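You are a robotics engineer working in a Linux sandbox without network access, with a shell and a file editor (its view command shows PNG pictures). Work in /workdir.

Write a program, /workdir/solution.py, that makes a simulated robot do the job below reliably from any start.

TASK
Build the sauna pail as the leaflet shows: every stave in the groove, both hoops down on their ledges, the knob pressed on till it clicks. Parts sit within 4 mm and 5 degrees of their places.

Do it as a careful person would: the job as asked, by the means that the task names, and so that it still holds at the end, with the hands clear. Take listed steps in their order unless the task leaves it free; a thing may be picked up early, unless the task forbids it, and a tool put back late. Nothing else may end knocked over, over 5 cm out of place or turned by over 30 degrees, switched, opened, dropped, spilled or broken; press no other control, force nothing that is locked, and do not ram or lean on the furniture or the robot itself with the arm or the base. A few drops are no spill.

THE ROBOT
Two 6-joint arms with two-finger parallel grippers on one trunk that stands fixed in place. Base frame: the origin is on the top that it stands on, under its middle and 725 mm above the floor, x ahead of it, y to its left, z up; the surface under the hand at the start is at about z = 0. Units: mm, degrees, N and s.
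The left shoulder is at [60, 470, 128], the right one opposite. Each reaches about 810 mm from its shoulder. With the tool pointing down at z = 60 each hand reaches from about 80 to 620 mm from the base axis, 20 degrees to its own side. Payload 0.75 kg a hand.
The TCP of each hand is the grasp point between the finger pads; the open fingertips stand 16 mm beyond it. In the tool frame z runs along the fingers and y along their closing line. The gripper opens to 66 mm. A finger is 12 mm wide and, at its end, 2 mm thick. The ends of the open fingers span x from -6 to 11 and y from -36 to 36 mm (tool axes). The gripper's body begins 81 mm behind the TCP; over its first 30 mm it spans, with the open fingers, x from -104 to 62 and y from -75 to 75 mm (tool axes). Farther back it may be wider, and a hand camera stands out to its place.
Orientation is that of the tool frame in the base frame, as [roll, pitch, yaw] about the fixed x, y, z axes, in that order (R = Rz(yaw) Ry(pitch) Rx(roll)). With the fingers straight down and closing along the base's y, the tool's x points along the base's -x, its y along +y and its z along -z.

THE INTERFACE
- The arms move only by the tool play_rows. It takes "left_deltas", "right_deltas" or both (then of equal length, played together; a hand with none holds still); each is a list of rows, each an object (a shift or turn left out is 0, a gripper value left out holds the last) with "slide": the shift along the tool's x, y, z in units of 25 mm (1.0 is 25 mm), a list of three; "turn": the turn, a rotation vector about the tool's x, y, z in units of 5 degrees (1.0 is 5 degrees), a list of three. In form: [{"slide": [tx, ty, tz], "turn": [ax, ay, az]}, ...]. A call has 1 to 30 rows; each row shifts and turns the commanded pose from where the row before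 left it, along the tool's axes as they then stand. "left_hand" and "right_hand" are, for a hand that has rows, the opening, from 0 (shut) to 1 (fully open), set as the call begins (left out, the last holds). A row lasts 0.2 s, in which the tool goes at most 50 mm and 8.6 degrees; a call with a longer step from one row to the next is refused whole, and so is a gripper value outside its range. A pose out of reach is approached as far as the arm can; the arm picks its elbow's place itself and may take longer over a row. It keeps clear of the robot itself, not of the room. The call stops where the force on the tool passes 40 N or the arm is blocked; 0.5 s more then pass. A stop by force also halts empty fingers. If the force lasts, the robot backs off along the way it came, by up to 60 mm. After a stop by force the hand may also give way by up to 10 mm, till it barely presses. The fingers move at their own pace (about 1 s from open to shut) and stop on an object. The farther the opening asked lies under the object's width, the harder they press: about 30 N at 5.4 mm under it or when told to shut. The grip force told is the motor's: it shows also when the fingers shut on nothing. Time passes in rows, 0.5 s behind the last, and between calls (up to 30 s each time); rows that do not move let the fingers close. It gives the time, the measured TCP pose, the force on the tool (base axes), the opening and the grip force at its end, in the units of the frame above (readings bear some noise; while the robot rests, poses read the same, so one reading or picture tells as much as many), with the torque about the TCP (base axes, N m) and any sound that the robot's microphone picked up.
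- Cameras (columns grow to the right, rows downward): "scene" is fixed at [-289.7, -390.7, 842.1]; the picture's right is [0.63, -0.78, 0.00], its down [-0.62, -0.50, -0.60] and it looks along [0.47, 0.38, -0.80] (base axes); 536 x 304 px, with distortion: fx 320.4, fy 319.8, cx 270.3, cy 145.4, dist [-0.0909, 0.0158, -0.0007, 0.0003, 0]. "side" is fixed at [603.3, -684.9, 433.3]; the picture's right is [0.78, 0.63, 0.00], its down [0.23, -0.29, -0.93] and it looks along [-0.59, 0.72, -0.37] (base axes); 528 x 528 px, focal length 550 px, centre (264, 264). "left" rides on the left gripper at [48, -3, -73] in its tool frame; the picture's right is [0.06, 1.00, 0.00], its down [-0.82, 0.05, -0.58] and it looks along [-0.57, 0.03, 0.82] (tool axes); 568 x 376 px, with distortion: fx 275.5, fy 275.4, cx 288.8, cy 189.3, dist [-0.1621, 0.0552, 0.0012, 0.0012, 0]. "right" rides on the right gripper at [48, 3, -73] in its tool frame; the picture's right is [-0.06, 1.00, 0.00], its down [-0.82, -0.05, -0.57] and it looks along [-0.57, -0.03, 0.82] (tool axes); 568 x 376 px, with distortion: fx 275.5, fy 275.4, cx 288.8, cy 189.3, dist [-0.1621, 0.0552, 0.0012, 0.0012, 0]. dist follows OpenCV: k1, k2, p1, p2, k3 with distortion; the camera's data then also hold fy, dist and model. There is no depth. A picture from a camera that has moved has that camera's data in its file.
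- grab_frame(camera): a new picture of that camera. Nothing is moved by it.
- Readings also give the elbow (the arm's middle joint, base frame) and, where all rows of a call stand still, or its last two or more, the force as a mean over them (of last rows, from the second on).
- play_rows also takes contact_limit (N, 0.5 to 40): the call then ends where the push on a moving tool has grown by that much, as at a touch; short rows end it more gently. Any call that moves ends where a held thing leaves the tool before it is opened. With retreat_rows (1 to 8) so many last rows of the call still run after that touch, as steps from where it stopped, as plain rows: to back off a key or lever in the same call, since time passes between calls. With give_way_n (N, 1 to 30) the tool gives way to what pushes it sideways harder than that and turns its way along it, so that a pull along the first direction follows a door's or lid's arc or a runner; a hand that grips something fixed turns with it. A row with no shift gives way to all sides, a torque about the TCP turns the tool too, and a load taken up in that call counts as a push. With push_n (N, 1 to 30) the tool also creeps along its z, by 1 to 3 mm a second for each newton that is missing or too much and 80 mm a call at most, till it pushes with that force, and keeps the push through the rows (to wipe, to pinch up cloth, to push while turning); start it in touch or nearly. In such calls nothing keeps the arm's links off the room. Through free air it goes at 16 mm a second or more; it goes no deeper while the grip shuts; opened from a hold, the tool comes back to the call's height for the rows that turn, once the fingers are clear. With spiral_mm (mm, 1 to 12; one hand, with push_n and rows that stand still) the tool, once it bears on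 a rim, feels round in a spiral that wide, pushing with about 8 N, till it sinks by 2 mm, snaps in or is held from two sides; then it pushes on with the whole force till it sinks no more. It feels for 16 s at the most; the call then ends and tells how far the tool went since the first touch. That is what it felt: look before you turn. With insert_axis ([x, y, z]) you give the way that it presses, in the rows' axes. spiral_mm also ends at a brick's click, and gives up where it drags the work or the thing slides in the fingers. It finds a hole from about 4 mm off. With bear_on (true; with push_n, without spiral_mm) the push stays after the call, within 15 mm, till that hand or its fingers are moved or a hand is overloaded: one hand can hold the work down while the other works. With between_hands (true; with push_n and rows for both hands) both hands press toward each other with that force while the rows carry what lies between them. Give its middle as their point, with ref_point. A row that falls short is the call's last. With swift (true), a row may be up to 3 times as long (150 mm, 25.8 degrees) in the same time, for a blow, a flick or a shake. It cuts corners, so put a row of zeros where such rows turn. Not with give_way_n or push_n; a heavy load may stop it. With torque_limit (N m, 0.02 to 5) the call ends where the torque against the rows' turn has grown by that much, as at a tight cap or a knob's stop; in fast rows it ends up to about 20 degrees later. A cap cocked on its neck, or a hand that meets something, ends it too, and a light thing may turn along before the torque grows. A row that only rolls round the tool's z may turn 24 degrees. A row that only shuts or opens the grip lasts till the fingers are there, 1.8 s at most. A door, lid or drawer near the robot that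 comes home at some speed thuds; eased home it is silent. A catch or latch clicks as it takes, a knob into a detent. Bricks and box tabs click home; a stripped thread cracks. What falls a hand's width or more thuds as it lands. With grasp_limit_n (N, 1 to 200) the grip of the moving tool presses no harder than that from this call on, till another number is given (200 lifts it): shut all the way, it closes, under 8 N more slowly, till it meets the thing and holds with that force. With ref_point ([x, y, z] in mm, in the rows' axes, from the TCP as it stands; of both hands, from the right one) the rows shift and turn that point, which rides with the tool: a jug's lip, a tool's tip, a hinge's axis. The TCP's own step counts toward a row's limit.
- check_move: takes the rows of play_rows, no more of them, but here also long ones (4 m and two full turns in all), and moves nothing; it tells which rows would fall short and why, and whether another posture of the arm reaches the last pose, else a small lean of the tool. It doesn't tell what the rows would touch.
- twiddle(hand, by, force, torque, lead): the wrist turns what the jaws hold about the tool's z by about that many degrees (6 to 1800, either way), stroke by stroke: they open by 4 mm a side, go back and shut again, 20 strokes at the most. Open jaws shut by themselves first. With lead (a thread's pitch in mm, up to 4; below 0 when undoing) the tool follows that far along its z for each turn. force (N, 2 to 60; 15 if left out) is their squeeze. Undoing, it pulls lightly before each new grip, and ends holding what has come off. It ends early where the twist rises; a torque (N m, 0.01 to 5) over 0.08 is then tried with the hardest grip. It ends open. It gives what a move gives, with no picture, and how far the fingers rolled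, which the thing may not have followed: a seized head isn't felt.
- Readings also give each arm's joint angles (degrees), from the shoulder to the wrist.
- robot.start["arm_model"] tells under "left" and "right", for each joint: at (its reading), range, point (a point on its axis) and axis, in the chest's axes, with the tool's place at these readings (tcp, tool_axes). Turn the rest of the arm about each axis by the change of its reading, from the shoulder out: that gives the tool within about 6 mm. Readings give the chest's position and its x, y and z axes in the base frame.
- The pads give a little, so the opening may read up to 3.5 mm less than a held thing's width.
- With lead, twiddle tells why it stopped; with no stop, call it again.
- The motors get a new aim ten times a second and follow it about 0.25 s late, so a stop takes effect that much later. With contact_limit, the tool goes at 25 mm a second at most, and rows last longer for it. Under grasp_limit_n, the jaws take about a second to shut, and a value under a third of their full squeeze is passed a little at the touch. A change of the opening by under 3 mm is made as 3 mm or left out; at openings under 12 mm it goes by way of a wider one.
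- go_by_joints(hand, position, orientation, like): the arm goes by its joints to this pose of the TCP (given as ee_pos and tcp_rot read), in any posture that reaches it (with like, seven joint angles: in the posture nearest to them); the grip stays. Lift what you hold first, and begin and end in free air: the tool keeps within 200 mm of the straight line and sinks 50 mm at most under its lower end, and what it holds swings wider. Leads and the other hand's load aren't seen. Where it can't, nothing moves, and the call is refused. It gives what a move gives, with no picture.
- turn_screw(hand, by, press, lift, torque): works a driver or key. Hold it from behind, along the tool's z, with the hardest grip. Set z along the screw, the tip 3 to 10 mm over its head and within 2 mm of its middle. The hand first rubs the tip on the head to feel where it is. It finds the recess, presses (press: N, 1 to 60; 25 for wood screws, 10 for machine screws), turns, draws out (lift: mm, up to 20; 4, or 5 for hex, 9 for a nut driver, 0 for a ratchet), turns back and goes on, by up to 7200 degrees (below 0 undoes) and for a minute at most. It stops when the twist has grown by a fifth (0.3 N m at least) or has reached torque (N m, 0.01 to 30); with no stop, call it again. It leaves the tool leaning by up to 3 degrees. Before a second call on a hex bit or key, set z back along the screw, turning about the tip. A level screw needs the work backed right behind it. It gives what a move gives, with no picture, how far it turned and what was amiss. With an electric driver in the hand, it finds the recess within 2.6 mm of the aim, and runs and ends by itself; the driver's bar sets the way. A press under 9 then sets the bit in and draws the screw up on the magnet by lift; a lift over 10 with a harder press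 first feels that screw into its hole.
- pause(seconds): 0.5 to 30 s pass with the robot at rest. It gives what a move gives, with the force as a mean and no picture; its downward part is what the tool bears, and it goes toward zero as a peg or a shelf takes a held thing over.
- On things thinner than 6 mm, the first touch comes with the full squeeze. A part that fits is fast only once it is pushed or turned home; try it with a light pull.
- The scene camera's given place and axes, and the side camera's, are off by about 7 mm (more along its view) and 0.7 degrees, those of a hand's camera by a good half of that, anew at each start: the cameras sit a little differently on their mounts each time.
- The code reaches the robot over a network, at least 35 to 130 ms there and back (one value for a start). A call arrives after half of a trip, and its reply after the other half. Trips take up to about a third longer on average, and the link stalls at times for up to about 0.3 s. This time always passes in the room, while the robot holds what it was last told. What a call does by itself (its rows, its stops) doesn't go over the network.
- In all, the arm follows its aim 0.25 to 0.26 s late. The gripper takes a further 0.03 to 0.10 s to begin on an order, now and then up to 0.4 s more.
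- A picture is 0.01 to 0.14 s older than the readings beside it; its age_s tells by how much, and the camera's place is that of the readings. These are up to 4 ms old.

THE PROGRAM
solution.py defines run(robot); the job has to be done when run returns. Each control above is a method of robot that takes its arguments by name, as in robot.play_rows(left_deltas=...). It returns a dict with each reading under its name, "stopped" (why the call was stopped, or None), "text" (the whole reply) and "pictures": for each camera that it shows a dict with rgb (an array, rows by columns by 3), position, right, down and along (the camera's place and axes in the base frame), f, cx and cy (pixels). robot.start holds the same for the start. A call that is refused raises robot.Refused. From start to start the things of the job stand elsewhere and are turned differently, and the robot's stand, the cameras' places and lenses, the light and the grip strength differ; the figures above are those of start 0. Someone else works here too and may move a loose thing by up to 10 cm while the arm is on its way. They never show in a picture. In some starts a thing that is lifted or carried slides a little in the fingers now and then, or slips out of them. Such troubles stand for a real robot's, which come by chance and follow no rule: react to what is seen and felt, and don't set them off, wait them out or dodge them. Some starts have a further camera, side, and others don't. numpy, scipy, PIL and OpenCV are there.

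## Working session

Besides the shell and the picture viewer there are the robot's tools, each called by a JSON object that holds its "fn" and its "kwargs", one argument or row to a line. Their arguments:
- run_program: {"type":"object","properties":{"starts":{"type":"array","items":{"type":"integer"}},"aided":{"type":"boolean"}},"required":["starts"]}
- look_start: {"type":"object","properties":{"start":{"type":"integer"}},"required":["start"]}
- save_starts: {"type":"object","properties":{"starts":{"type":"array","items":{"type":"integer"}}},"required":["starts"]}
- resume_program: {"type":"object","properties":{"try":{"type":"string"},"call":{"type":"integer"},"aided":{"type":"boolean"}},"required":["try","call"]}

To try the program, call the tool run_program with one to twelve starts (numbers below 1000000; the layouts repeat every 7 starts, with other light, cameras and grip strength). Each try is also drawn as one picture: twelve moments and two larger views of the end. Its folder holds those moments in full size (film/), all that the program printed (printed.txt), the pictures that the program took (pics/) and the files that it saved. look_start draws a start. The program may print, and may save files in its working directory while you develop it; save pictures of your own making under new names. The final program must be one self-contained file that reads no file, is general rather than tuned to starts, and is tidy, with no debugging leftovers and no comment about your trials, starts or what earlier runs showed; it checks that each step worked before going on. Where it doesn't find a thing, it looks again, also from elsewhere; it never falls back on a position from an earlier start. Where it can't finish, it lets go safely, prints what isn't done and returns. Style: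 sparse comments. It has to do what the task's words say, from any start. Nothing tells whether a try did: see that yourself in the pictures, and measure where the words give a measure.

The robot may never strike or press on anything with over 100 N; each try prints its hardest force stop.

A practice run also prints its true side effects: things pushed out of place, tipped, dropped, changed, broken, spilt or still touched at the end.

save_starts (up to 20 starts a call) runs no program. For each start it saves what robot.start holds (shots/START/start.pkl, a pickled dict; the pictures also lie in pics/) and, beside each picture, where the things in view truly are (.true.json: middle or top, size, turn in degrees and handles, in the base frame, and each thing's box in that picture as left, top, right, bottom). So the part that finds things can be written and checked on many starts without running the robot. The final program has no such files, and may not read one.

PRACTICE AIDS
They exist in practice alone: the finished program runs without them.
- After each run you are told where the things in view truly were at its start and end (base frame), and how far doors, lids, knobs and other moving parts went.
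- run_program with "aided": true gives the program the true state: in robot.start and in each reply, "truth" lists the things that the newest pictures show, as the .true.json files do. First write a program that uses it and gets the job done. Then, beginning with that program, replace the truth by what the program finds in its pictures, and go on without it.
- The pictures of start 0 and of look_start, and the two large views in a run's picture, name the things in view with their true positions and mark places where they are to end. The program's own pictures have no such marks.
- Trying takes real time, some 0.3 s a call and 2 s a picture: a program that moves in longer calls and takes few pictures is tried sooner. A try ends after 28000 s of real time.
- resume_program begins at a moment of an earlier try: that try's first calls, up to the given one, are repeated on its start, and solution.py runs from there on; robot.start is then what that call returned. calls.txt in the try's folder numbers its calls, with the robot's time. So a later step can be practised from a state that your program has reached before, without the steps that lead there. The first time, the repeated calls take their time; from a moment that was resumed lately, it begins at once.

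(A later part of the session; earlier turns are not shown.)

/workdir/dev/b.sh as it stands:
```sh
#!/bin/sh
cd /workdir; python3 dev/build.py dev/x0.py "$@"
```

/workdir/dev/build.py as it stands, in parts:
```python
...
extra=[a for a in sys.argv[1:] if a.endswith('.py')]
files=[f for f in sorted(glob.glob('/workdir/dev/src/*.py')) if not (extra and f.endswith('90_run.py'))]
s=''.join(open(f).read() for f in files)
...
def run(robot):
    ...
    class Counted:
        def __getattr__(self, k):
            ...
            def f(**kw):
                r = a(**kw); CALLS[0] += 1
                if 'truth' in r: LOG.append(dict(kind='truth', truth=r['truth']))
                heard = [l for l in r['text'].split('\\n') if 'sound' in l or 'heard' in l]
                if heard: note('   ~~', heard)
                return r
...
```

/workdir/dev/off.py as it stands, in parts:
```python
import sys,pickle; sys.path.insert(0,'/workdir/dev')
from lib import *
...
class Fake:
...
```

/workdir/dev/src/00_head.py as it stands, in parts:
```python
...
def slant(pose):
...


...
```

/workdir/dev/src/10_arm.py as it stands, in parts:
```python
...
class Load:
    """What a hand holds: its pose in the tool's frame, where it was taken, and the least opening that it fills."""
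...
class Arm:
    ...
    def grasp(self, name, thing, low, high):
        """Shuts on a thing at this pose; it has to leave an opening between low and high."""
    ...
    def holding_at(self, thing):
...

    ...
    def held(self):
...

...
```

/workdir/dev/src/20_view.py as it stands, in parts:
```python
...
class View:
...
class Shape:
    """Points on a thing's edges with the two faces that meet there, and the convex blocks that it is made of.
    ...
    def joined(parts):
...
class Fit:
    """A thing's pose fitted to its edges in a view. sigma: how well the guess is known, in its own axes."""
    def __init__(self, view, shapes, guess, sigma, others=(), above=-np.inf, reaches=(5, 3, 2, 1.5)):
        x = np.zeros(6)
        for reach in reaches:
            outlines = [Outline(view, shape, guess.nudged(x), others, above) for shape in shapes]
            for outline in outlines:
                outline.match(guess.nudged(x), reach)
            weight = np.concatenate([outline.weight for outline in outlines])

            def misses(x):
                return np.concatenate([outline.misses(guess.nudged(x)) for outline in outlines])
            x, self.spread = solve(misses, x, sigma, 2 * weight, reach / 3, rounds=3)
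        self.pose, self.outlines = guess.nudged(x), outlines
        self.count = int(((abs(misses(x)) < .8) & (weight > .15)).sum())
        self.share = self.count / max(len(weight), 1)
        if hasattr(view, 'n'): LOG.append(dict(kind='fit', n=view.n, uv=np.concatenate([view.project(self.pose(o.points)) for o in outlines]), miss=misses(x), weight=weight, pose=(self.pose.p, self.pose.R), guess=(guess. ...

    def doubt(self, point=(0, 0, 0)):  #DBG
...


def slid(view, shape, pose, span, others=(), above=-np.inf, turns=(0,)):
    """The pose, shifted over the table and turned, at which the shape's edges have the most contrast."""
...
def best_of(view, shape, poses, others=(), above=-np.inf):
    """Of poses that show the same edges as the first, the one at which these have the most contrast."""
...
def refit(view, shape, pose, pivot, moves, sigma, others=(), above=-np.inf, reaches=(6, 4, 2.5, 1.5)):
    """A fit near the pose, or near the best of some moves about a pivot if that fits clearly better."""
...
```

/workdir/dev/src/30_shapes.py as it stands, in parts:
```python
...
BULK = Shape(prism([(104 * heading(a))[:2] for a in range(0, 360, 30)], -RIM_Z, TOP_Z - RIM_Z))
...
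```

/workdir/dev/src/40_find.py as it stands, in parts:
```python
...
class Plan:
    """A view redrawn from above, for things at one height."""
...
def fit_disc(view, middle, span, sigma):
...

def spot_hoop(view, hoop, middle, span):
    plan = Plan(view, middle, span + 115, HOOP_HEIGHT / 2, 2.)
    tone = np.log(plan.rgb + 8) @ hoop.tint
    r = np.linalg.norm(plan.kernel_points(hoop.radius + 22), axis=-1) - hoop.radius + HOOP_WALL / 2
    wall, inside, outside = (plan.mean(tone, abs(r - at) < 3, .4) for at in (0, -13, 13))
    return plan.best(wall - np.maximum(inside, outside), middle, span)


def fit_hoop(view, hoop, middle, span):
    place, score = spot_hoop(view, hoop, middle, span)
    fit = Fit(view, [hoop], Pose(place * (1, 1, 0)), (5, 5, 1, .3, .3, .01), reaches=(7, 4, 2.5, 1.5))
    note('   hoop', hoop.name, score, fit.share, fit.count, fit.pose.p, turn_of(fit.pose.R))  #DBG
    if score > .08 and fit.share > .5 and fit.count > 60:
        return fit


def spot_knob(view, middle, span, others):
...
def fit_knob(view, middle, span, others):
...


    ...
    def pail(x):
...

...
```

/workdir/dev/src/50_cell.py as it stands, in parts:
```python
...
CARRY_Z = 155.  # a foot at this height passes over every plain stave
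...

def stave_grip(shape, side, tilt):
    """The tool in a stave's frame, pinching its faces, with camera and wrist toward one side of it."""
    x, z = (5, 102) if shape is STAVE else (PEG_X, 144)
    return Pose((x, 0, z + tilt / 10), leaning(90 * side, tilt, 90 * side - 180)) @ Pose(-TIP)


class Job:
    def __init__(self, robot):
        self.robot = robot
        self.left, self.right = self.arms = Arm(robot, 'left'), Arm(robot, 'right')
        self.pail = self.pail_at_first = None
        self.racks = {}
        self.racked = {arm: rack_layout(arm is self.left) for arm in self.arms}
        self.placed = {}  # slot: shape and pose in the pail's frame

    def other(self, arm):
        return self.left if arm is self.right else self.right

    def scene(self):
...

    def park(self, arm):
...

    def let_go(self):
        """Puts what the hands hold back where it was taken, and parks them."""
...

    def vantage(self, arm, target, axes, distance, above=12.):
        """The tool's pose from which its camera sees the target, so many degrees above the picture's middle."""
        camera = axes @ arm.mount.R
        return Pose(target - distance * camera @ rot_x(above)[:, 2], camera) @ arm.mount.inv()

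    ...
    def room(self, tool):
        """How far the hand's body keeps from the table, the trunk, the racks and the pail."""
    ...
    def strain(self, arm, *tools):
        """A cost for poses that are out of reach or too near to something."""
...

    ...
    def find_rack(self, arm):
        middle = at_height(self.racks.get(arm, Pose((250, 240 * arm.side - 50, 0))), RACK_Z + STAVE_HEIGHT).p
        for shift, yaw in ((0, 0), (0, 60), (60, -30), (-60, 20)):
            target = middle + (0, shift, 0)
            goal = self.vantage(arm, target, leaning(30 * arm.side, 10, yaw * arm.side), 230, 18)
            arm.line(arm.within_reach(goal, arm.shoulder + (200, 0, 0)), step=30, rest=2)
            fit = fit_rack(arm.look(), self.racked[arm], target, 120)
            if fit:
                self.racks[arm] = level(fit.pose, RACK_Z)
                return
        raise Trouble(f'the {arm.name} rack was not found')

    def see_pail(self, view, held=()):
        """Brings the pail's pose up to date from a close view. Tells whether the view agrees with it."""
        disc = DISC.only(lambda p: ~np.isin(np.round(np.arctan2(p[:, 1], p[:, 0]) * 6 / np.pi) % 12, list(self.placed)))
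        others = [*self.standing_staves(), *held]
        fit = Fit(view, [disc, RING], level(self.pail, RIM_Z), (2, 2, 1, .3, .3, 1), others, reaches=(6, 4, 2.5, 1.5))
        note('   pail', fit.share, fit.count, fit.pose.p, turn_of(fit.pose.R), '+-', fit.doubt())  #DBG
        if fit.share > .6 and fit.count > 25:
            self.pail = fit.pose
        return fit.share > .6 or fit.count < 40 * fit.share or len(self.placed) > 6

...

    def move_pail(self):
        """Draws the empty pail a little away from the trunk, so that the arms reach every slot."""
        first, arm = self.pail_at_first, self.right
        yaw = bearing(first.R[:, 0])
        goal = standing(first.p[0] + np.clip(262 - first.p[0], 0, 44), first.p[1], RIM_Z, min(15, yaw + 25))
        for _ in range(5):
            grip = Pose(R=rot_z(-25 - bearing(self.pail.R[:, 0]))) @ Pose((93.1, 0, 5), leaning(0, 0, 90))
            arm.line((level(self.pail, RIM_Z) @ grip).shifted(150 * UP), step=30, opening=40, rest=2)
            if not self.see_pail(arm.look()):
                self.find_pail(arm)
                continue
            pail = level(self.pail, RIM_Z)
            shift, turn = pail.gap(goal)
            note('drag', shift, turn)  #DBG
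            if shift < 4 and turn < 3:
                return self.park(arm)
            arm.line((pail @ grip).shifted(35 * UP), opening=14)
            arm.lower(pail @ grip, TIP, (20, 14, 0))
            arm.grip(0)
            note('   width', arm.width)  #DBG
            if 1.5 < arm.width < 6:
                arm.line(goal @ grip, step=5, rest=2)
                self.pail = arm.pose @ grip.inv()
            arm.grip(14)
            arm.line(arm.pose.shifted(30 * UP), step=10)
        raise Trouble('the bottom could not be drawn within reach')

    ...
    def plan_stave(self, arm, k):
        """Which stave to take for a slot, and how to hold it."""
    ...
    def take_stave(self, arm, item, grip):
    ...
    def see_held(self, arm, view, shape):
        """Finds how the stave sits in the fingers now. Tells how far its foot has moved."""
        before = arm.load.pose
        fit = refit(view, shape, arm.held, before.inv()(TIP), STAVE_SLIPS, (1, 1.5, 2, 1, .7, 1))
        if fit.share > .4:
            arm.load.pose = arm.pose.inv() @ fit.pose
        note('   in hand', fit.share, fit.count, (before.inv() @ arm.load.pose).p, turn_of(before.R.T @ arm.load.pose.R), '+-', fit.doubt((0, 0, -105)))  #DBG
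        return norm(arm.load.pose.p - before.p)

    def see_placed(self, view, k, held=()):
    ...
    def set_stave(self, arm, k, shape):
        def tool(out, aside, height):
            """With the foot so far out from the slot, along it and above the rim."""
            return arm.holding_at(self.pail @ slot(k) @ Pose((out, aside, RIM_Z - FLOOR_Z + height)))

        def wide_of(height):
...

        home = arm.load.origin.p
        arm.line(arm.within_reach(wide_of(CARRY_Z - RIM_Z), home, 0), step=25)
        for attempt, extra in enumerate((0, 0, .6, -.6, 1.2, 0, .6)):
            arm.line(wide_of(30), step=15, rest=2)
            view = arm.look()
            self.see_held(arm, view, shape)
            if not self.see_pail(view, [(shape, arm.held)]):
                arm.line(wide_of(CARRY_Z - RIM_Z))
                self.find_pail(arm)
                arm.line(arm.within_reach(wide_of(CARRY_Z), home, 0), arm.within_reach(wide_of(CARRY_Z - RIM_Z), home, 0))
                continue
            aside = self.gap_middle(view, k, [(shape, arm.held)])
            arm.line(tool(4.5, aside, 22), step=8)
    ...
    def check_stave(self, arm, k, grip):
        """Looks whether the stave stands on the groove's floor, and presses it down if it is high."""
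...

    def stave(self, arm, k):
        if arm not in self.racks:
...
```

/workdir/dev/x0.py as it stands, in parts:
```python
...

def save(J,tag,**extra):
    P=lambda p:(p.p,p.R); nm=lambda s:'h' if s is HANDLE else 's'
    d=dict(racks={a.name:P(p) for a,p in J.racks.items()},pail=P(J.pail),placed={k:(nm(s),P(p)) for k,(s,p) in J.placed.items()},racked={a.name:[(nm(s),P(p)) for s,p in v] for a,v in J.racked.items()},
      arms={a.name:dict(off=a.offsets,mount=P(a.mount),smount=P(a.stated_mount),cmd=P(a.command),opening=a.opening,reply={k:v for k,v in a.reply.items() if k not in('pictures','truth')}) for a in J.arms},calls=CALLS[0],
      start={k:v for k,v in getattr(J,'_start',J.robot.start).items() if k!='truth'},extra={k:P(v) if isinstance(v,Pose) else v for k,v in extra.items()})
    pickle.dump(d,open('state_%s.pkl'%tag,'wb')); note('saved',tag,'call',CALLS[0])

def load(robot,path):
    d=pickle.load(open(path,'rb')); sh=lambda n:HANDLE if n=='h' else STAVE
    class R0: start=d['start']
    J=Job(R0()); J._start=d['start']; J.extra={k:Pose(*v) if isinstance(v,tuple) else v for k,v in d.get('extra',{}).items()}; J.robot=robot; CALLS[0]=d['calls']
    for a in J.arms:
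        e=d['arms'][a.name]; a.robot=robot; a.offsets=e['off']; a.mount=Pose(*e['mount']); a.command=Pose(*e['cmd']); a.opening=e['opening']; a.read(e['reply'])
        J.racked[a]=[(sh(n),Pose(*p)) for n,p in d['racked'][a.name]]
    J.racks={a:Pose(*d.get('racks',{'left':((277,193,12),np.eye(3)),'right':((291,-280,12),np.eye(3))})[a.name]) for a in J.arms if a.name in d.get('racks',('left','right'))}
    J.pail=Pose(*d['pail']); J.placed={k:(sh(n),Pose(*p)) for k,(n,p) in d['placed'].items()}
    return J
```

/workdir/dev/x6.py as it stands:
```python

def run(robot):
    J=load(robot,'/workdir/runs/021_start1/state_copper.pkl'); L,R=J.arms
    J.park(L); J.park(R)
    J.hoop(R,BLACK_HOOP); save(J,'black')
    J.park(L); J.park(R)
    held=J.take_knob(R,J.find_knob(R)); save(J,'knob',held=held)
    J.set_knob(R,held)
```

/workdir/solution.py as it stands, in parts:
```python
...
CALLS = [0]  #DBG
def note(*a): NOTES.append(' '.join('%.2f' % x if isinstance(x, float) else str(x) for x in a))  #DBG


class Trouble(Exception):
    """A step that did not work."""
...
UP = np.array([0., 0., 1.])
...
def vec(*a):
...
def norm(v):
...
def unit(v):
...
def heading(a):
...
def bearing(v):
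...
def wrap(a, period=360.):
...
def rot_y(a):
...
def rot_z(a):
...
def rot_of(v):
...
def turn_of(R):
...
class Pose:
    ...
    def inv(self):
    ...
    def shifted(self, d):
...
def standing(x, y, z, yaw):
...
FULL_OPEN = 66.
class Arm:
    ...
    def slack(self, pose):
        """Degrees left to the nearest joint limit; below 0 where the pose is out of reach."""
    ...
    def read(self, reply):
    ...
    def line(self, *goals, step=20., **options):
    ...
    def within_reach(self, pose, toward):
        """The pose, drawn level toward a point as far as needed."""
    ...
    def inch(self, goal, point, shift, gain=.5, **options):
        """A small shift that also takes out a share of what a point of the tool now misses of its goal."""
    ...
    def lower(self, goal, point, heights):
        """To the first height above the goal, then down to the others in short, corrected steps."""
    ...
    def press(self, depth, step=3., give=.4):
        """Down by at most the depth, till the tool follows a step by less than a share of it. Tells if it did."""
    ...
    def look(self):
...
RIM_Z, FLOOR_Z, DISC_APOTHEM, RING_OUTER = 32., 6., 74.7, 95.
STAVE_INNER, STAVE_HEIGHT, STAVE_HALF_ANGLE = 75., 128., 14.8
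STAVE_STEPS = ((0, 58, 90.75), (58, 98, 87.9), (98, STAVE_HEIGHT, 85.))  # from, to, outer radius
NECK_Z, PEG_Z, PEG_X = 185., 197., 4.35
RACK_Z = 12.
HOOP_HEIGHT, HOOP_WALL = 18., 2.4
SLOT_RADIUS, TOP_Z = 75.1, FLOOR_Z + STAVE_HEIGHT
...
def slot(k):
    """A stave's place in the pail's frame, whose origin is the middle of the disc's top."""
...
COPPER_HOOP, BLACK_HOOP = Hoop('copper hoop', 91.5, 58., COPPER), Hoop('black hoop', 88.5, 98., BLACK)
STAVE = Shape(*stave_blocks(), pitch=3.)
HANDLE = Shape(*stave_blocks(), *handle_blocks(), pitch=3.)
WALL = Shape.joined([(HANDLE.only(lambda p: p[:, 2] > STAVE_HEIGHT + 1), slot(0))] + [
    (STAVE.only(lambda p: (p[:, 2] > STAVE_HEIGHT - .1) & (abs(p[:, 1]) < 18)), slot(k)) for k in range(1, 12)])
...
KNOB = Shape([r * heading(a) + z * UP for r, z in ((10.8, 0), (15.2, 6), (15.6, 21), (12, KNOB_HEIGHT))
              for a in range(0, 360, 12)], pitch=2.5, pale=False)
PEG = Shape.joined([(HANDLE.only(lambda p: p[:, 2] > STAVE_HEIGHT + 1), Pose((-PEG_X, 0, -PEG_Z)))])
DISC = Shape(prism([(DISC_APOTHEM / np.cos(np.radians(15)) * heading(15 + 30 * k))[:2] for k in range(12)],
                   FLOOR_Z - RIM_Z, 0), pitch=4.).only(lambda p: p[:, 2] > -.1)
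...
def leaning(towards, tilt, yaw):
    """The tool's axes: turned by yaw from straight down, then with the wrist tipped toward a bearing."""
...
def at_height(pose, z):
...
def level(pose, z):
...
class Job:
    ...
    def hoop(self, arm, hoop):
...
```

```bash
cd /workdir/dev; python3 - <<'E'
def sub(f,a,b,n=1):
    s=open(f).read(); assert s.count(a)>=1,(f,a); open(f,'w').write(s.replace(a,b,n))
def between(f,a,b,new):
    s=open(f).read(); i=s.index(a); j=s.index(b,i) if b else len(s); open(f,'w').write(s[:i]+new+s[j:])
sub('src/20_view.py','''        self.share = self.count / max(len(weight), 1)
''','''        self.total, self.share = len(weight), self.count / max(len(weight), 1)
''')
f='src/50_cell.py'
between(f,'''        if fit.share > .6 and fit.count > 25:''','''    def move_pail''','''        if fit.count > max(8, .6 * fit.total, min(.8 * fit.total, 25)):
            self.pail = fit.pose
        return fit.share > .5 or fit.total < 30 and bool(self.placed)

    def find_pail(self, arm):
        """Looks for the pail afresh, as it may have been moved."""
        for yaw, tilt in ((0, 20), (60, 25), (-60, 25)):
            goal = self.vantage(arm, self.pail.p, leaning(40 * arm.side, tilt, yaw * arm.side), 370, 14)
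            arm.line(arm.within_reach(at_height(arm.pose, 260), goal.p), arm.within_reach(goal, arm.shoulder + (250, 0, 0)),
                     step=25, rest=2, opening=FULL_OPEN)
            view, before = arm.look(), self.pail
            if self.placed:
                whole = Shape.joined([*self.placed.values(), (DISC, Pose())])
                for span in (110, 10):
                    self.pail = slid(view, whole, self.pail, span, turns=range(-15, 16, 3))
            else:
                fit = fit_disc(view, self.pail.p, 130, (10, 10, 2, .5, .5, 15))
                self.pail = standing(*fit.pose.p, wrap(bearing(fit.pose.R[:, 0]) - 5, 30) + 5) if fit else before
            if self.see_pail(view):
                return
            self.pail = before
        raise Trouble('the pail was not found')

''')
sub(f,'''                arm.line(wide_of(CARRY_Z - RIM_Z))
                self.find_pail(arm)
                arm.line(arm.within_reach(wide_of(CARRY_Z), home, 0), arm.within_reach(wide_of(CARRY_Z - RIM_Z), home, 0))
                continue
''','''                arm.line(overhead(), arm.holding_at(at_height(arm.load.origin, CARRY_Z)))
                self.find_pail(self.other(arm))
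                if not self.placed:
                    self.move_pail()
                self.park(self.other(arm))
                arm.line(overhead())
                continue
''')
sub(f,'''        home = arm.load.origin.p
        arm.line(arm.within_reach(wide_of(CARRY_Z - RIM_Z), home, 0), step=25)
        for attempt, extra in enumerate((0, 0, .6, -.6, 1.2, 0, .6)):
''','''        def overhead():
            return arm.within_reach(wide_of(CARRY_Z - RIM_Z), arm.load.origin.p, 0)

        arm.line(overhead(), step=25)
        for extra in (0, 0, .6, -.6, 1.2, 0, .6):
''')
between(f,'    def stave(self, arm, k):',None,'''    def move_stave(self, arm, k):
        if arm not in self.racks:
            self.find_rack(arm)
        item, grip = self.plan_stave(arm, k)
        try:
            self.take_stave(arm, item, grip)
        except Trouble:
            self.let_go()
            del self.racks[arm]
            raise
        aside = self.set_stave(arm, k, item[0])
        arm.grip(28)
        self.racked[arm].remove(item)
        self.placed[k] = item[0], slot(k) @ Pose((0, aside, 0))
        return grip

    def stave(self, arm, k):
        grip = self.attempt(self.move_stave, arm, k)
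        arm.line(arm.pose.shifted((65 if k == 0 else 50) * UP), step=12, rest=2)
        self.check_stave(arm, k, grip)
        arm.line(arm.within_reach(at_height(arm.pose, 240), self.racks[arm].p, 0), step=25)
''')
sub(f,'''    def vantage(''','''    def attempt(self, step, *args, tries=4):
        for left in reversed(range(tries)):
            try:
                return step(*args)
            except Trouble as trouble:
                note('   TROUBLE', trouble)  #DBG
                if not left:
                    raise
                print(f'Trying again, as {trouble}.')
                self.let_go()

    def vantage(''')
sub(f,'''        middle = at_height(self.racks.get(arm, Pose((250, 240 * arm.side - 50, 0))), RACK_Z + STAVE_HEIGHT).p
''','''        middle = vec(self.pail_at_first.p[0] + 60, self.pail_at_first.p[1] + 240 * arm.side, RACK_Z + STAVE_HEIGHT)
''')
sub(f,'''        """Finds how the stave sits in the fingers now. Tells how far its foot has moved."""
        before = arm.load.pose
        fit = refit(view, shape, arm.held, before.inv()(TIP),''','''        """Finds how the stave sits in the fingers now."""
        before = arm.load.pose  #DBG
        fit = refit(view, shape, arm.held, arm.load.pose.inv()(TIP),''')
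sub(f,'''        return norm(arm.load.pose.p - before.p)
''','')
E
cat > src/60_hoops.py <<'E'

    # ------------------------------------------------------------ hoops

    def watch(self, arm, height):
        """Brings a free hand to where its camera overlooks the pail."""
        axes = leaning(90 * arm.side, 33, -90 * arm.side)
        goal = self.vantage(arm, at_height(self.pail, height).p, axes, 290 + (125 - height) / 2, 14)
        arm.line(goal, step=30, rest=2, opening=FULL_OPEN)

    def see_wall(self, view, others=()):
        """The pail's pose from the tops of its staves."""
        pose = level(self.pail, RIM_Z)
        for span in (0, 40):
            if span:
                pose = slid(view, WALL, pose, span, others, turns=(-6, -3, 0, 3, 6))
            fit = Fit(view, [WALL], pose, (4, 4, 2, .4, .4, 1.5), others, reaches=(6, 4, 2.5, 1.5))
            note('   wall', fit.share, fit.count, fit.pose(vec(0, 0, TOP_Z - RIM_Z)), turn_of(fit.pose.R), '+-', fit.doubt((0, 0, 102)))  #DBG
            if fit.share > .6 and fit.count > 60:
                return fit.pose
        raise Trouble('the pail was not found')

    def hoop_on_pail(self, arm, hoop):
        """The hoop's pose if it lies round the staves."""
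        self.watch(arm, 95)
        view = arm.look()
        self.pail = self.see_wall(view)
        hiding = [(WALL, self.pail)]
        ticks = np.arange(-14, 14.1, 2)
        poses = [self.pail @ Pose((0, 0, z - RIM_Z), rot_of((a, b, 0))) for a in ticks for b in ticks if np.hypot(a, b) < 15
                 for z in np.arange(FLOOR_Z + hoop.ledge, TOP_Z + 6, 2.5)]
        guess = best_of(view, hoop, [self.pail @ Pose((0, 0, 100 - RIM_Z))] + poses, hiding)
        fit = Fit(view, [hoop], guess, (1.5, 1.5, 4, 2, 2, .01), hiding, reaches=(6, 4, 2.5, 1.5))
        note('   on pail', fit.share, fit.count, fit.pose.p - self.pail.p + (0, 0, RIM_Z), 'tilt', fit.pose.R[:2, 2] * 57.3, '+-', fit.doubt())  #DBG
        return fit.pose if fit.share > .5 and fit.count > 20 else None

    def find_hoop(self, arm, hoop):
        hiding = [(BULK, self.pail)]
        expected = vec(self.pail_at_first.p[0] - 135, self.pail_at_first.p[1] + 240 * arm.side, 0)
        spotted, score = spot_hoop(self.scene(), hoop, expected, 260, hiding)
        note('scene hoop', spotted, score)  #DBG
        for middle in (spotted, expected, expected + (120, 0, 0), expected + (0, 100 * arm.side, 0)):
            goals = (self.vantage(arm, middle, leaning(0, tilt, 0), 290, 14) for tilt in range(10, 60, 5))
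            goal = next((goal for goal in goals if not self.strain(arm, goal)), None)
            if goal:
                arm.line(at_height(goal, 250), goal, step=30, rest=2, opening=FULL_OPEN)
                fit = fit_hoop(arm.look(), hoop, middle, 130, hiding)
                if fit:
                    return fit.pose.p
        raise Trouble(f'the {hoop.name} was not found')

    def plan_hoop(self, arm, hoop, middle):
        """The hoop turned so that its x points to where it is pinched, the grip, and that bearing over the pail."""
        options = []
        for side, tilt in itertools.product((1, -1), range(0, 46, 5)):
            grip = Pose(hoop.pinch + (3 + tilt / 12) * UP, leaning(90 * side, tilt, 90 * side - 180)) @ Pose(-TIP)
            pick = min((self.strain(arm, *(standing(*middle[:2], z, a) @ grip for z in (0, 70))) + abs(a) / 10, a)
                       for a in range(-150, 151, 10))
            put = min((self.strain(arm, *(standing(*self.pail.p[:2], z, a * arm.side) @ grip for z in (132, 230)))
                       + abs(a - 90) / 3, a * arm.side) for a in range(60, 131, 10))
            options.append((pick[0] + put[0] + tilt, side, tilt, standing(*middle[:2], 0, pick[1]), grip, put[1]))
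        best = min(options, key=lambda option: option[0])
        note('== hoop', best[:3], bearing(best[3].R[:, 0]), best[5])  #DBG
        return best[3:]

    def take_hoop(self, arm, hoop, pose, grip):
        arm.line((pose @ grip).shifted(140 * UP), (pose @ grip).shifted(55 * UP), step=25, opening=26, rest=2)
        fit = Fit(arm.look(), [hoop], pose, (3, 1.5, 1, .3, .3, .01), reaches=(12, 7, 4, 2))
        note('   near', fit.share, fit.count, fit.total, fit.pose.p - pose.p)  #DBG
        if fit.share < .3:
            raise Trouble(f'the {hoop.name} is not where it was')
        pose = level(fit.pose, 0)
        arm.lower(pose @ grip, TIP, (20, 11, 4))
        arm.inch((pose @ grip).shifted(4 * UP), TIP, -4 * UP, .8)
        note('   tip', arm.pose(TIP))  #DBG
        arm.grasp(hoop.name, level(arm.pose @ grip.inv(), 0), 1, 6)
        arm.line(arm.pose.shifted(25 * UP), arm.pose.shifted(45 * UP), step=6, rest=2)
        fit = refit(arm.look(), hoop, arm.held, hoop.pinch + 10 * UP, HOOP_SLIPS, (.3, 1, 2, 2, 2, .3))
        sunk = (arm.held.inv() @ fit.pose)(hoop.pinch)[2]
        note('   lifted', fit.share, fit.count, sunk, turn_of(arm.held.R.T @ fit.pose.R))  #DBG
        if sunk < -5 and fit.share > .4:
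            arm.load.pose = arm.load.pose.shifted(-sunk * arm.pose.R.T @ -UP)
            raise Trouble(f'the {hoop.name} has slid in the fingers')

    def set_hoop(self, arm, hoop, towards):
        eye = self.other(arm)

        def tool(z, far, tilt, wide=0.):
            """With the hoop shifted away from the hand, tilted down that way, and held wide of the handle."""
            place = self.pail(vec(wide, 0, z - RIM_Z)) - far * heading(towards)
            return arm.holding_at(Pose(place, rot_z(towards) @ rot_y(-tilt)))

        def see_hoop():
            """From the other hand, whose view is tied to this one's by the pail, and its depth by the pinch."""
            view = eye.look()
            view.pose = self.pail @ seen_from_aside.inv() @ view.pose
            fit = refit(view, hoop, arm.held, hoop.pinch + 10 * UP, HOOP_SLIPS, (2, 2, 3, 2, 2, 1), [(WALL, self.pail)])
            sight, across = fit.pose.p - view.pose.p, arm.pose.R[:, 1]
            pose = fit.pose.shifted(sight * ((arm.pose(TIP) - fit.pose(hoop.pinch + 10 * UP)) @ across) / (sight @ across))
            note('   hoop', fit.share, fit.count, rot_z(-towards) @ (pose.p - self.pail(vec(0, 0, TOP_Z - RIM_Z))), 'tilt', turn_of(rot_z(-towards) @ pose.R), 'slid', (pose.p - fit.pose.p) @ unit(sight), 'moved', (arm.held.inv() @ pose)(hoop.pinch) - hoop.pinch)  #DBG
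            if fit.share > .45:
                arm.load.pose = arm.pose.inv() @ pose

        start = arm.held
        arm.line(*map(arm.holding_at, (at_height(start, 90), standing(170, 270 * arm.side, 228, 30 * arm.side))),
                 tool(228, 0, 0, 15), tool(185, 0, 0, 15), step=20, rest=2)
        self.watch(eye, 125)
        self.pail = self.see_wall(arm.look(), [(hoop, arm.held)])
        seen_from_aside = self.see_wall(eye.look(), [(hoop, arm.held)])
        see_hoop()
        pull = max(0., 3.4 - (hoop.radius - HOOP_WALL - STAVE_STEPS[-1][2]))
        arm.line(tool(162, 2, 4, 5), step=10)
        for extra in (0, 0, 1.5, -1):
            arm.line(tool(149, 2.5, 4, 1), step=6, rest=2)
            see_hoop()
            middle = arm.load.pose.p
            arm.lower(tool(135, 2.5, 4), middle, (6, 3, 0))
            see_hoop()  #DBG
            arm.line(tool(134.5, -pull - extra, 4), step=2, rest=2)
            see_hoop()  #DBG
            arm.line(tool(129, -pull - extra, 2.5), step=3, rest=2)
            arm.inch(tool(129, -pull - extra, 2.5), TIP, -4 * UP)
            see_hoop()
            edge = self.pail.inv()(arm.held(np.array([hoop.radius * heading(a) for a in range(-90, 91, 15)])))[:, 2]
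            note('   edge', edge + RIM_Z - TOP_Z, 'tip', self.pail.inv()(arm.pose(TIP))[2] + RIM_Z - TOP_Z)  #DBG
            if edge.max() + RIM_Z < TOP_Z - .8:
                break
            arm.line(tool(136, 0, 4), step=4)
        arm.grip(14)
        arm.line(arm.pose.shifted(90 * UP))

    def ease_hoop(self, hoop, pose):
        """Levels a hoop that hangs askew: draws its high side outward and down."""
        high = bearing(-pose.R[:, 2])
        pose = Pose(pose.p, pose.R @ rot_z(-bearing(pose.R[:, 0])))
        options = []
        for arm, a, side, tilt in itertools.product(self.arms, range(-50, 51, 10), (1, -1), range(0, 41, 5)):
            top = pose(rot_z(high + a) @ hoop.pinch + HOOP_HEIGHT * UP)
            tool = Pose(top, rot_z(high + a) @ leaning(90 * side, tilt, 90 * side - 180)) @ Pose(-TIP)
            handle = abs(wrap(high + a - bearing(self.pail.R[:, 0]))) < 32
            options.append((self.strain(arm, tool, tool.shifted(40 * UP)) + abs(a) + tilt / 2 + 500 * handle, arm, tool, high + a))
        _, arm, tool, towards = min(options, key=lambda option: option[0])
        note('== ease', arm.name, high, towards, tool(TIP))  #DBG
        self.park(self.other(arm))
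        arm.line(arm.within_reach(at_height(tool, 250), arm.shoulder), tool.shifted(40 * UP), opening=20, rest=2)
        before, self.pail = self.pail, self.see_wall(arm.look(), [(hoop, pose)])
        tool = tool.shifted(self.pail.p - before.p)
        if tool(TIP)[2] > TOP_Z + 14:
            arm.lower(tool, TIP, (6, -3, -10))
            arm.grip(0)
            edge = Pose(self.pail(vec(0, 0, TOP_Z - RIM_Z + HOOP_HEIGHT - 10)) + (hoop.pinch[0] + 2.5) * heading(towards), tool.R)
            arm.line((edge @ Pose(-TIP)).shifted(UP), step=3)
            arm.line((edge @ Pose(-TIP)).shifted(-8 * UP), step=3)
            arm.grip(14)
        else:
            arm.grip(0)
            arm.lower(tool.shifted(3 * heading(towards)), TIP, (max(TOP_Z - tool(TIP)[2], 0) + 8, 8, 4))
            arm.press(tool(TIP)[2] + 4 - (FLOOR_Z + hoop.ledge + HOOP_HEIGHT), 8, .3 * heading(towards))
            arm.line(arm.pose.shifted(8 * heading(towards) + 3 * UP), step=4)
        arm.line(at_height(arm.pose, TOP_Z + 70))
        self.park(arm)

    def move_hoop(self, arm, hoop):
        eye = self.other(arm)
        pose = self.hoop_on_pail(eye, hoop) if hoop in self.carried else None
        if not pose:
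            self.park(eye)
            pose, grip, towards = self.plan_hoop(arm, hoop, self.find_hoop(arm, hoop))
            self.take_hoop(arm, hoop, pose, grip)
            self.carried.add(hoop)
            self.set_hoop(arm, hoop, towards)
            self.park(arm)
            pose = self.hoop_on_pail(eye, hoop)
        for _ in range(4):
            if not pose:
                raise Trouble(f'the {hoop.name} is not seen on the pail')
            if pose.p[2] < FLOOR_Z + hoop.ledge + 3.5 and slant(pose) < 3.5:
                return self.park(eye)
            save(self, 'askew', pose=pose)  #DBG
            self.ease_hoop(hoop, pose)
            pose = self.hoop_on_pail(eye, hoop)
        raise Trouble(f'the {hoop.name} does not go down on its ledge')
E
cat > src/70_knob.py <<'E'

    # ------------------------------------------------------------ knob

    def plan_knob(self, middle):
        """The arm and the tool's pose to take the knob with."""
        options = []
        for arm, towards, tilt in itertools.product(self.arms, range(-90, 91, 5), range(28, 66, 2)):
            tool = Pose((*middle[:2], 14), leaning(towards, tilt, towards - 180)) @ Pose((-3, 0, -7))
            options.append((self.strain(arm, tool, tool.shifted(40 * UP), tool @ Pose((0, 0, -30))) + tilt, arm, tool))
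        cost, arm, tool = min(options, key=lambda option: option[0])
        note('== knob', cost, arm.name, bearing(-tool.R[:, 2]), 180 - slant(tool), arm.slack(tool), self.room(tool))  #DBG
        return arm, tool

    def find_knob(self):
        hiding = [(BULK, self.pail)]
        expected = self.pail_at_first.p + (-170, -100, 0)
        spotted, score = spot_knob(self.scene(), expected, 260, hiding)
        note('scene knob', spotted, score)  #DBG
        for middle in (spotted, expected, expected + (50, -130, 0), expected + (170, -90, 0), expected + (0, 220, 0)):
            middle = middle * (1, 1, 0)
            arm = self.left if middle[1] > 0 else self.right
            goals = (self.vantage(arm, middle, leaning(towards * arm.side, tilt, towards * arm.side - 180), 210, 14)
                     for tilt in range(10, 60, 3) for towards in (35, 60, 90))
            goal = next((goal for goal in goals if not self.strain(arm, goal)), None)
            if goal:
                self.park(self.other(arm))
                arm.line(arm.within_reach(at_height(arm.pose, 250), goal.p), at_height(goal, 250), goal,
                         step=30, rest=2, opening=50)
                fit = fit_knob(arm.look(), middle, 110, hiding)
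                if fit:
                    return arm, level(fit.pose, 0)
        raise Trouble('the knob was not found')

    def take_knob(self):
        finder, pose = self.find_knob()
        arm, tool = self.plan_knob(pose.p)
        grip, near = pose.inv() @ tool, (tool @ Pose((0, 0, -15))).shifted(30 * UP)
        if arm is not finder:
            self.park(finder)
            arm.line(at_height(near, 250), step=30, opening=50)
        arm.line(near, step=15, rest=2)
        fit = Fit(arm.look(), [KNOB], pose, (3, 3, 1.5, .3, .3, .01), reaches=(12, 7, 3, 2))
        note('   near', fit.share, fit.count, fit.pose.p - pose.p, '+-', fit.doubt())  #DBG
        if fit.share < .5:
            raise Trouble('the knob is not where it was')
        pose = level(fit.pose, fit.pose.p[2])
        arm.lower(pose @ grip, vec(3, 0, 7), (20, 13, 6, 0))
        arm.grasp('knob', pose, 22, 36)
        arm.load.pose = arm.load.pose.shifted(-arm.load.pose(vec(0, 0, 14)) * (0, 1, 0))
        arm.line(arm.pose.shifted(40 * UP), step=8)
        return arm

    def set_knob(self, arm):
        peg = level(self.pail, RIM_Z) @ slot(0) @ Pose((PEG_X, 0, PEG_Z))

        def tool(height, aside=(0, 0, 0)):
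            yaw = 125 * arm.side - bearing(peg.R[:, 0]) - bearing(-arm.load.pose.R[2])
            return arm.holding_at(peg @ Pose(height * UP + aside, rot_z(yaw)))

        def seen():
            view = arm.look()
            knob = refit(view, KNOB, arm.held, vec(0, 0, 14), KNOB_SLIPS, (1, 1, 1.5, 1.5, 1.5, .01), reaches=(8, 4, 2.5, 1.5))
            note('   knob', knob.share, knob.count, (arm.held.inv() @ knob.pose).p, turn_of(arm.held.R.T @ knob.pose.R), '+-', knob.doubt())  #DBG
            if knob.share > .5:
                arm.load.pose = arm.pose.inv() @ knob.pose
            top = Fit(view, [PEG], peg, (2, 2, 1, .3, .3, 1), [(KNOB, arm.held)], reaches=(10, 6, 3, 1.5))
            note('   peg', top.share, top.count, (peg.inv() @ top.pose).p, '+-', top.doubt(), 'rel', top.pose.inv()(arm.held.p))  #DBG
            return top.pose if top.share > .4 else peg

        arm.line(arm.pose.shifted(vec(40, 60 * arm.side, 190)), tool(45), tool(24), step=20, rest=2)
        peg = seen()
        for x, y in ((0, 0), (0, 0), (1.5, 0), (-1.5, 0), (0, 1.5), (0, -1.5)):
            arm.line(tool(16), step=6, rest=2)
            peg = seen()
            arm.lower(tool(0, (x, y, 0)), arm.load.pose.p, (9, 6, 3))
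            arm.inch(tool(3, (x, y, 0)), arm.load.pose.p, -5 * UP)
            arm.inch(tool(-2, (x, y, 0)), arm.load.pose.p, -4 * UP, .2)
            depth = -peg.inv()(arm.held.p)[2]
            note('   depth', depth)  #DBG
            if depth > 3.5:
                save(self, 'peg', peg=peg, held=arm.load.pose)  #DBG
                arm.press(30, 34)
                if arm.clicked:
                    arm.line(arm.pose)
                    arm.grip(50)
                    return arm.line(arm.pose.shifted(40 * UP), step=10)
            arm.line(tool(4), step=4)
        raise Trouble('the knob does not click on')

    def move_knob(self):
        self.set_knob(self.take_knob())
E
cat > src/90_run.py <<'E'

    # ------------------------------------------------------------ the whole job

    def get_ready(self):
        self.attempt(self.calibrate)
        self.attempt(self.find_rack, self.right)
        self.attempt(self.move_pail)

    def steps(self):
        left, right = self.arms
        return [('finding the bottom', self.get_ready),
                ('the handle stave', lambda: self.stave(left, 0)),
                ('the left staves', lambda: self.staves(left, (1, 2, 3, 4, 5))),
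                ('the right staves', lambda: self.staves(right, (6, 7, 11, 10, 8, 9))),
                ('the copper hoop', lambda: self.attempt(self.move_hoop, left, COPPER_HOOP)),
                ('the black hoop', lambda: self.attempt(self.move_hoop, right, BLACK_HOOP)),
                ('the knob', lambda: self.attempt(self.move_knob))]


def run(robot):
    job = Job(robot)
    steps = job.steps()
    try:
        while steps:
            steps[0][1]()
            save(job, 'step%d' % (8 - len(steps)))  #DBG
            steps.pop(0)
        print('The pail is built.')
    except (Trouble, robot.Refused) as trouble:
        print(f'Stopped, as {trouble}. Not done: {", ".join(name for name, _ in steps)}.')
        note('STOPPED', trouble)  #DBG
    try:
        job.let_go()
    except (Trouble, robot.Refused) as trouble:
        print(f'The hands may not be clear, as {trouble}.')
E
python3 - <<'E'
def sub(f,a,b,n=1):
    s=open(f).read(); assert s.count(a)>=1,(f,a); open(f,'w').write(s.replace(a,b,n))
import os; os.chdir('/workdir/dev')
f='src/50_cell.py'
open(f,'a').write('''
    def staves(self, arm, slots):
        for k in slots:
            self.stave(arm, k)
            save(self, k)  #DBG
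        self.park(arm)
''')
sub(f,'''

def stave_grip''','''HOOP_SLIPS = [Pose((0, 0, z), rot_of((a, b, 0))) for z in range(-14, 5, 2) for a in range(-9, 10, 3) for b in range(-10, 5, 2)]
KNOB_SLIPS = [Pose((x, y, z)) for x in range(-6, 7, 2) for y in range(-6, 7, 2) for z in range(-12, 5, 2)]


def stave_grip''')
sub(f,'''        self.placed = {}  # slot: shape and pose in the pail's frame
''','''        self.placed = {}  # slot: shape and pose in the pail's frame
        self.carried = set()  # hoops that have been taken toward the pail
''')
f='src/40_find.py'
sub(f,'''def spot_hoop(view, hoop, middle, span):
    plan = Plan(view, middle, span + 115, HOOP_HEIGHT / 2, 2.)''','''def spot_hoop(view, hoop, middle, span, others):
    plan = Plan(view, middle, span + 115, HOOP_HEIGHT / 2, 2., others)''')
sub(f,'''def fit_hoop(view, hoop, middle, span):
    place, score = spot_hoop(view, hoop, middle, span)
    fit = Fit(view, [hoop], Pose(place * (1, 1, 0)), (5, 5, 1, .3, .3, .01), reaches''','''def fit_hoop(view, hoop, middle, span, others):
    place, score = spot_hoop(view, hoop, middle, span, others)
    fit = Fit(view, [hoop], Pose(place * (1, 1, 0)), (5, 5, 1, .3, .3, .01), others, reaches''')
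s=open('build.py').read()
s=s.replace('''if not (extra and f.endswith('90_run.py'))]''',''']''').replace("if 'sound' in l or 'heard' in l]","if any(w in l for w in ('sound', 'heard', 'click', 'thud', 'microphone'))]")
open('build.py','w').write(s)
open('x0.py','w').write('''

def save(J,tag,**extra):
    P=lambda p:(p.p,p.R); nm=lambda s:'h' if s is HANDLE else 's'
    d=dict(racks={a.name:P(p) for a,p in J.racks.items()},pail=P(J.pail),first=P(J.pail_at_first),placed={k:(nm(s),P(p)) for k,(s,p) in J.placed.items()},racked={a.name:[(nm(s),P(p)) for s,p in v] for a,v in J.racked.items()},
      arms={a.name:dict(off=a.offsets,mount=P(a.mount),smount=P(a.stated_mount),cmd=P(a.command),opening=a.opening,load=a.load and (a.load.name,P(a.load.pose),P(a.load.origin),a.load.width),reply={k:v for k,v in a.reply.items() if k not in('pictures','truth')}) for a in J.arms},calls=CALLS[0],
      start={k:v for k,v in getattr(J,'_start',J.robot.start).items() if k!='truth'},extra={k:P(v) if isinstance(v,Pose) else v for k,v in extra.items()})
    pickle.dump(d,open('state_%s.pkl'%tag,'wb')); note('saved',tag,'call',CALLS[0])

def load(robot,path):
    d=pickle.load(open(path,'rb')); sh=lambda n:HANDLE if n=='h' else STAVE
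    class R0: start=d['start']
    J=Job(R0()); J._start=d['start']; J.extra={k:Pose(*v) if isinstance(v,tuple) else v for k,v in d.get('extra',{}).items()}; J.robot=robot; CALLS[0]=d['calls']
    for a in J.arms:
        e=d['arms'][a.name]; a.robot=robot; a.offsets=e['off']; a.mount=Pose(*e['mount']); a.command=Pose(*e['cmd']); a.opening=e['opening']; a.read(e['reply'])
        J.racked[a]=[(sh(n),Pose(*p)) for n,p in d['racked'][a.name]]
        if e.get('load'): n,p,o,w=e['load']; a.load=Load(n,Pose(*p),Pose(*o),w)
    J.racks={a:Pose(*d.get('racks',{'left':((277,193,12),np.eye(3)),'right':((291,-280,12),np.eye(3))})[a.name]) for a in J.arms if a.name in d.get('racks',('left','right'))}
    J.pail=Pose(*d['pail']); J.pail_at_first=Pose(*d.get('first',((205,-28,32),np.eye(3)))); J.placed={k:(sh(n),Pose(*p)) for k,(n,p) in d['placed'].items()}
    return J
''')
open('x6.py','w').write('''
def run(robot):
    J=load(robot,'/workdir/runs/021_start1/state_copper.pkl'); L,R=J.arms
    J.park(L); J.park(R)
    J.attempt(J.move_hoop,R,BLACK_HOOP,tries=3); save(J,'black')
    J.attempt(J.move_knob,tries=1)
    J.let_go()
''')
E
cd /workdir; dev/b.sh dev/x6.py; python3 -m pyflakes solution.py 2>&1 | head; cd dev; cat > t9.py <<'E'
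from off import *
import json,glob,time
for n in range(20):
    J=Job(Fake(n)); T=json.load(open(glob.glob('/workdir/shots/%d/pics/*scene.true.json'%n)[0])); T=T['things'] if isinstance(T,dict) else T
    g=lambda name:[vec(*t.get('centre',t.get('middle'))) for t in T if t['name']==name][0]
    v=View(J.robot.start['pictures']['scene']); p=g('pail bottom'); hide=[(BULK,Pose(p*(1,1,0)+(0,0,32)))]
    o=[]; t0=time.time()
    for h,s in ((COPPER_HOOP,1),(BLACK_HOOP,-1)):
        a,sc=spot_hoop(v,h,p+(-135,240*s,0),260,hide); o+=[round(norm((a-g(h.name))[:2])),round(float(sc),2)]
    a,sc=spot_knob(v,p+(-170,-100,0),260,hide); o+=[round(norm((a-g('grip knob'))[:2])),round(float(sc),2)]
    print(n,o,round(time.time()-t0,1),end=' | ')
E
python3 t9.py
```

```text
python3.13: No module named pyflakes
0 [12, 0.2, 9, 0.31, 10, 0.36] 0.7 | 1 [3, 0.23, 4, 0.25, 4, 0.36] 0.6 | 2 [28, 0.18, 32, 0.28, 38, 0.26] 0.6 | 3 [25, 0.21, 22, 0.31, 22, 0.36] 0.5 | 4 [24, 0.14, 13, 0.41, 13, 0.18] 0.6 | 5 [18, 0.2, 5, 0.38, 9, 0.34] 0.6 | 6 [15, 0.31, 11, 0.58, 12, 0.39] 0.6 | 7 [14, 0.19, 16, 0.49, 14, 0.33] 0.5 | 8 [7, 0.29, 12, 0.34, 10, 0.32] 0.6 | 9 [21, 0.26, 33, 0.39, 23, 0.09] 0.5 | 10 [12, 0.24, 7, 0.35, 137, 0.11] 0.6 | 11 [16, 0.4, 14, 0.37, 14, 0.36] 0.6 | 12 [47, 0.17, 27, 0.29, 24, 0.24] 0.6 | 13 [11, 0.25, 9, 0.35, 8, 0.37] 0.5 | 14 [17, 0.21, 11, 0.3, 11, 0.36] 0.5 | 15 [13, 0.22, 10, 0.52, 11, 0.33] 0.5 | 16 [6, 0.22, 1, 0.27, 8, 0.09] 0.6 | 17 [11, 0.19, 5, 0.31, 4, 0.36] 0.5 | 18 [14, 0.36, 22, 0.31, 18, 0.11] 0.6 | 19 [29, 0.16, 32, 0.25, 26, 0.22] 0.6 | 
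```

{"fn": "resume_program", "kwargs": {
  "try": "021_start1",
  "call": 465,
  "aided": true
}}

```text
start 1: the program ran to its end; ended at 865 s after 113 calls; force stops 0; side effects: sp handle is still touched; picture: runs/029_start1/film.png
truly, at the start (base frame, mm): pail bottom middle [207.0, -26.0, 16.0], turned -95.0 degrees; handle stave middle [319.0, 233.0, 111.0], turned -106.0 degrees; stave middle [306.0, 185.0, 76.0], turned -106.0 degrees; stave middle [292.0, 137.0, 76.0], turned -106.0 degrees; stave middle [261.0, 249.0, 76.0], turned -106.0 degrees; stave middle [248.0, 201.0, 76.0], turned -106.0 degrees; stave middle [234.0, 153.0, 76.0], turned -106.0 degrees; stave middle [323.0, -232.0, 76.0], turned -93.0 degrees; stave middle [321.0, -282.0, 76.0], turned -93.0 degrees; stave middle [319.0, -332.0, 76.0], turned -93.0 degrees; stave middle [263.0, -229.0, 76.0], turned -93.0 degrees; stave middle [261.0, -279.0, 76.0], turned -93.0 degrees; stave middle [259.0, -329.0, 76.0], turned -93.0 degrees; copper hoop middle [73.0, 193.0, 9.0], turned -90.0 degrees; black hoop middle [71.0, -279.0, 9.0], turned -100.0 degrees; grip knob middle [67.0, -137.0, 14.0], turned -73.0 degrees
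truly, at the end (base frame, mm): pail bottom middle [245.0, -23.0, 16.0], turned -74.0 degrees; handle stave middle [319.0, 1.0, 131.0], turned -9.0 degrees; stave middle [166.0, -2.0, 70.0], turned 166.0 degrees; stave middle [265.0, 59.0, 70.0], turned 77.0 degrees; stave middle [187.0, 36.0, 70.0], turned 137.0 degrees; stave middle [223.0, 58.0, 70.0], turned 107.0 degrees; stave middle [302.0, 40.0, 70.0], turned 47.0 degrees; stave middle [226.0, -102.0, 70.0], turned -105.0 degrees; stave middle [305.0, -81.0, 70.0], turned -45.0 degrees; stave middle [327.0, -45.0, 70.0], turned -15.0 degrees; stave middle [167.0, -44.0, 71.0], turned -164.0 degrees; stave middle [189.0, -81.0, 71.0], turned -134.0 degrees; stave middle [269.0, -102.0, 70.0], turned -75.0 degrees; copper hoop middle [247.0, -21.0, 74.0], turned -3.0 degrees; black hoop middle [249.0, -21.0, 114.0], turned 170.0 degrees; grip knob middle [325.0, 6.0, 231.0], turned -174.0 degrees
Traceback (most recent call last):
  File "solution.py", line 1568, in run
    _run(Counted())
    ~~~~^^^^^^^^^^^
  File "solution.py", line 1549, in run
    J.attempt(J.move_knob,tries=1)
    ~~~~~~~~~^^^^^^^^^^^^^^^^^^^^^
  File "solution.py", line 897, in attempt
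    return step(*args)
  File "solution.py", line 1488, in move_knob
    self.set_knob(self.take_knob())
    ~~~~~~~~~~~~~^^^^^^^^^^^^^^^^^^
  File "solution.py", line 1479, in set_knob
    arm.press(30, 34)
    ~~~~~~~~~^^^^^^^^
  File "solution.py", line 350, in press
    if not self.send([self.command.shifted(aside - 3 * UP)], rest=2):
           ~~~~~~~~~^^^^^^^^^^^^^^^^^^^^^^^^^^^^^^^^^^^^^^^^^^^^^^^^
  File "solution.py", line 262, in send
    if not self.take(reply, part[-1][1]):
           ~~~~~~~~~^^^^^^^^^^^^^^^^^^^^
  File "solution.py", line 251, in take
    raise Trouble(f'the {name} slipped out of the {self.name} hand')
<run_path>.Trouble: the knob slipped out of the right hand
```

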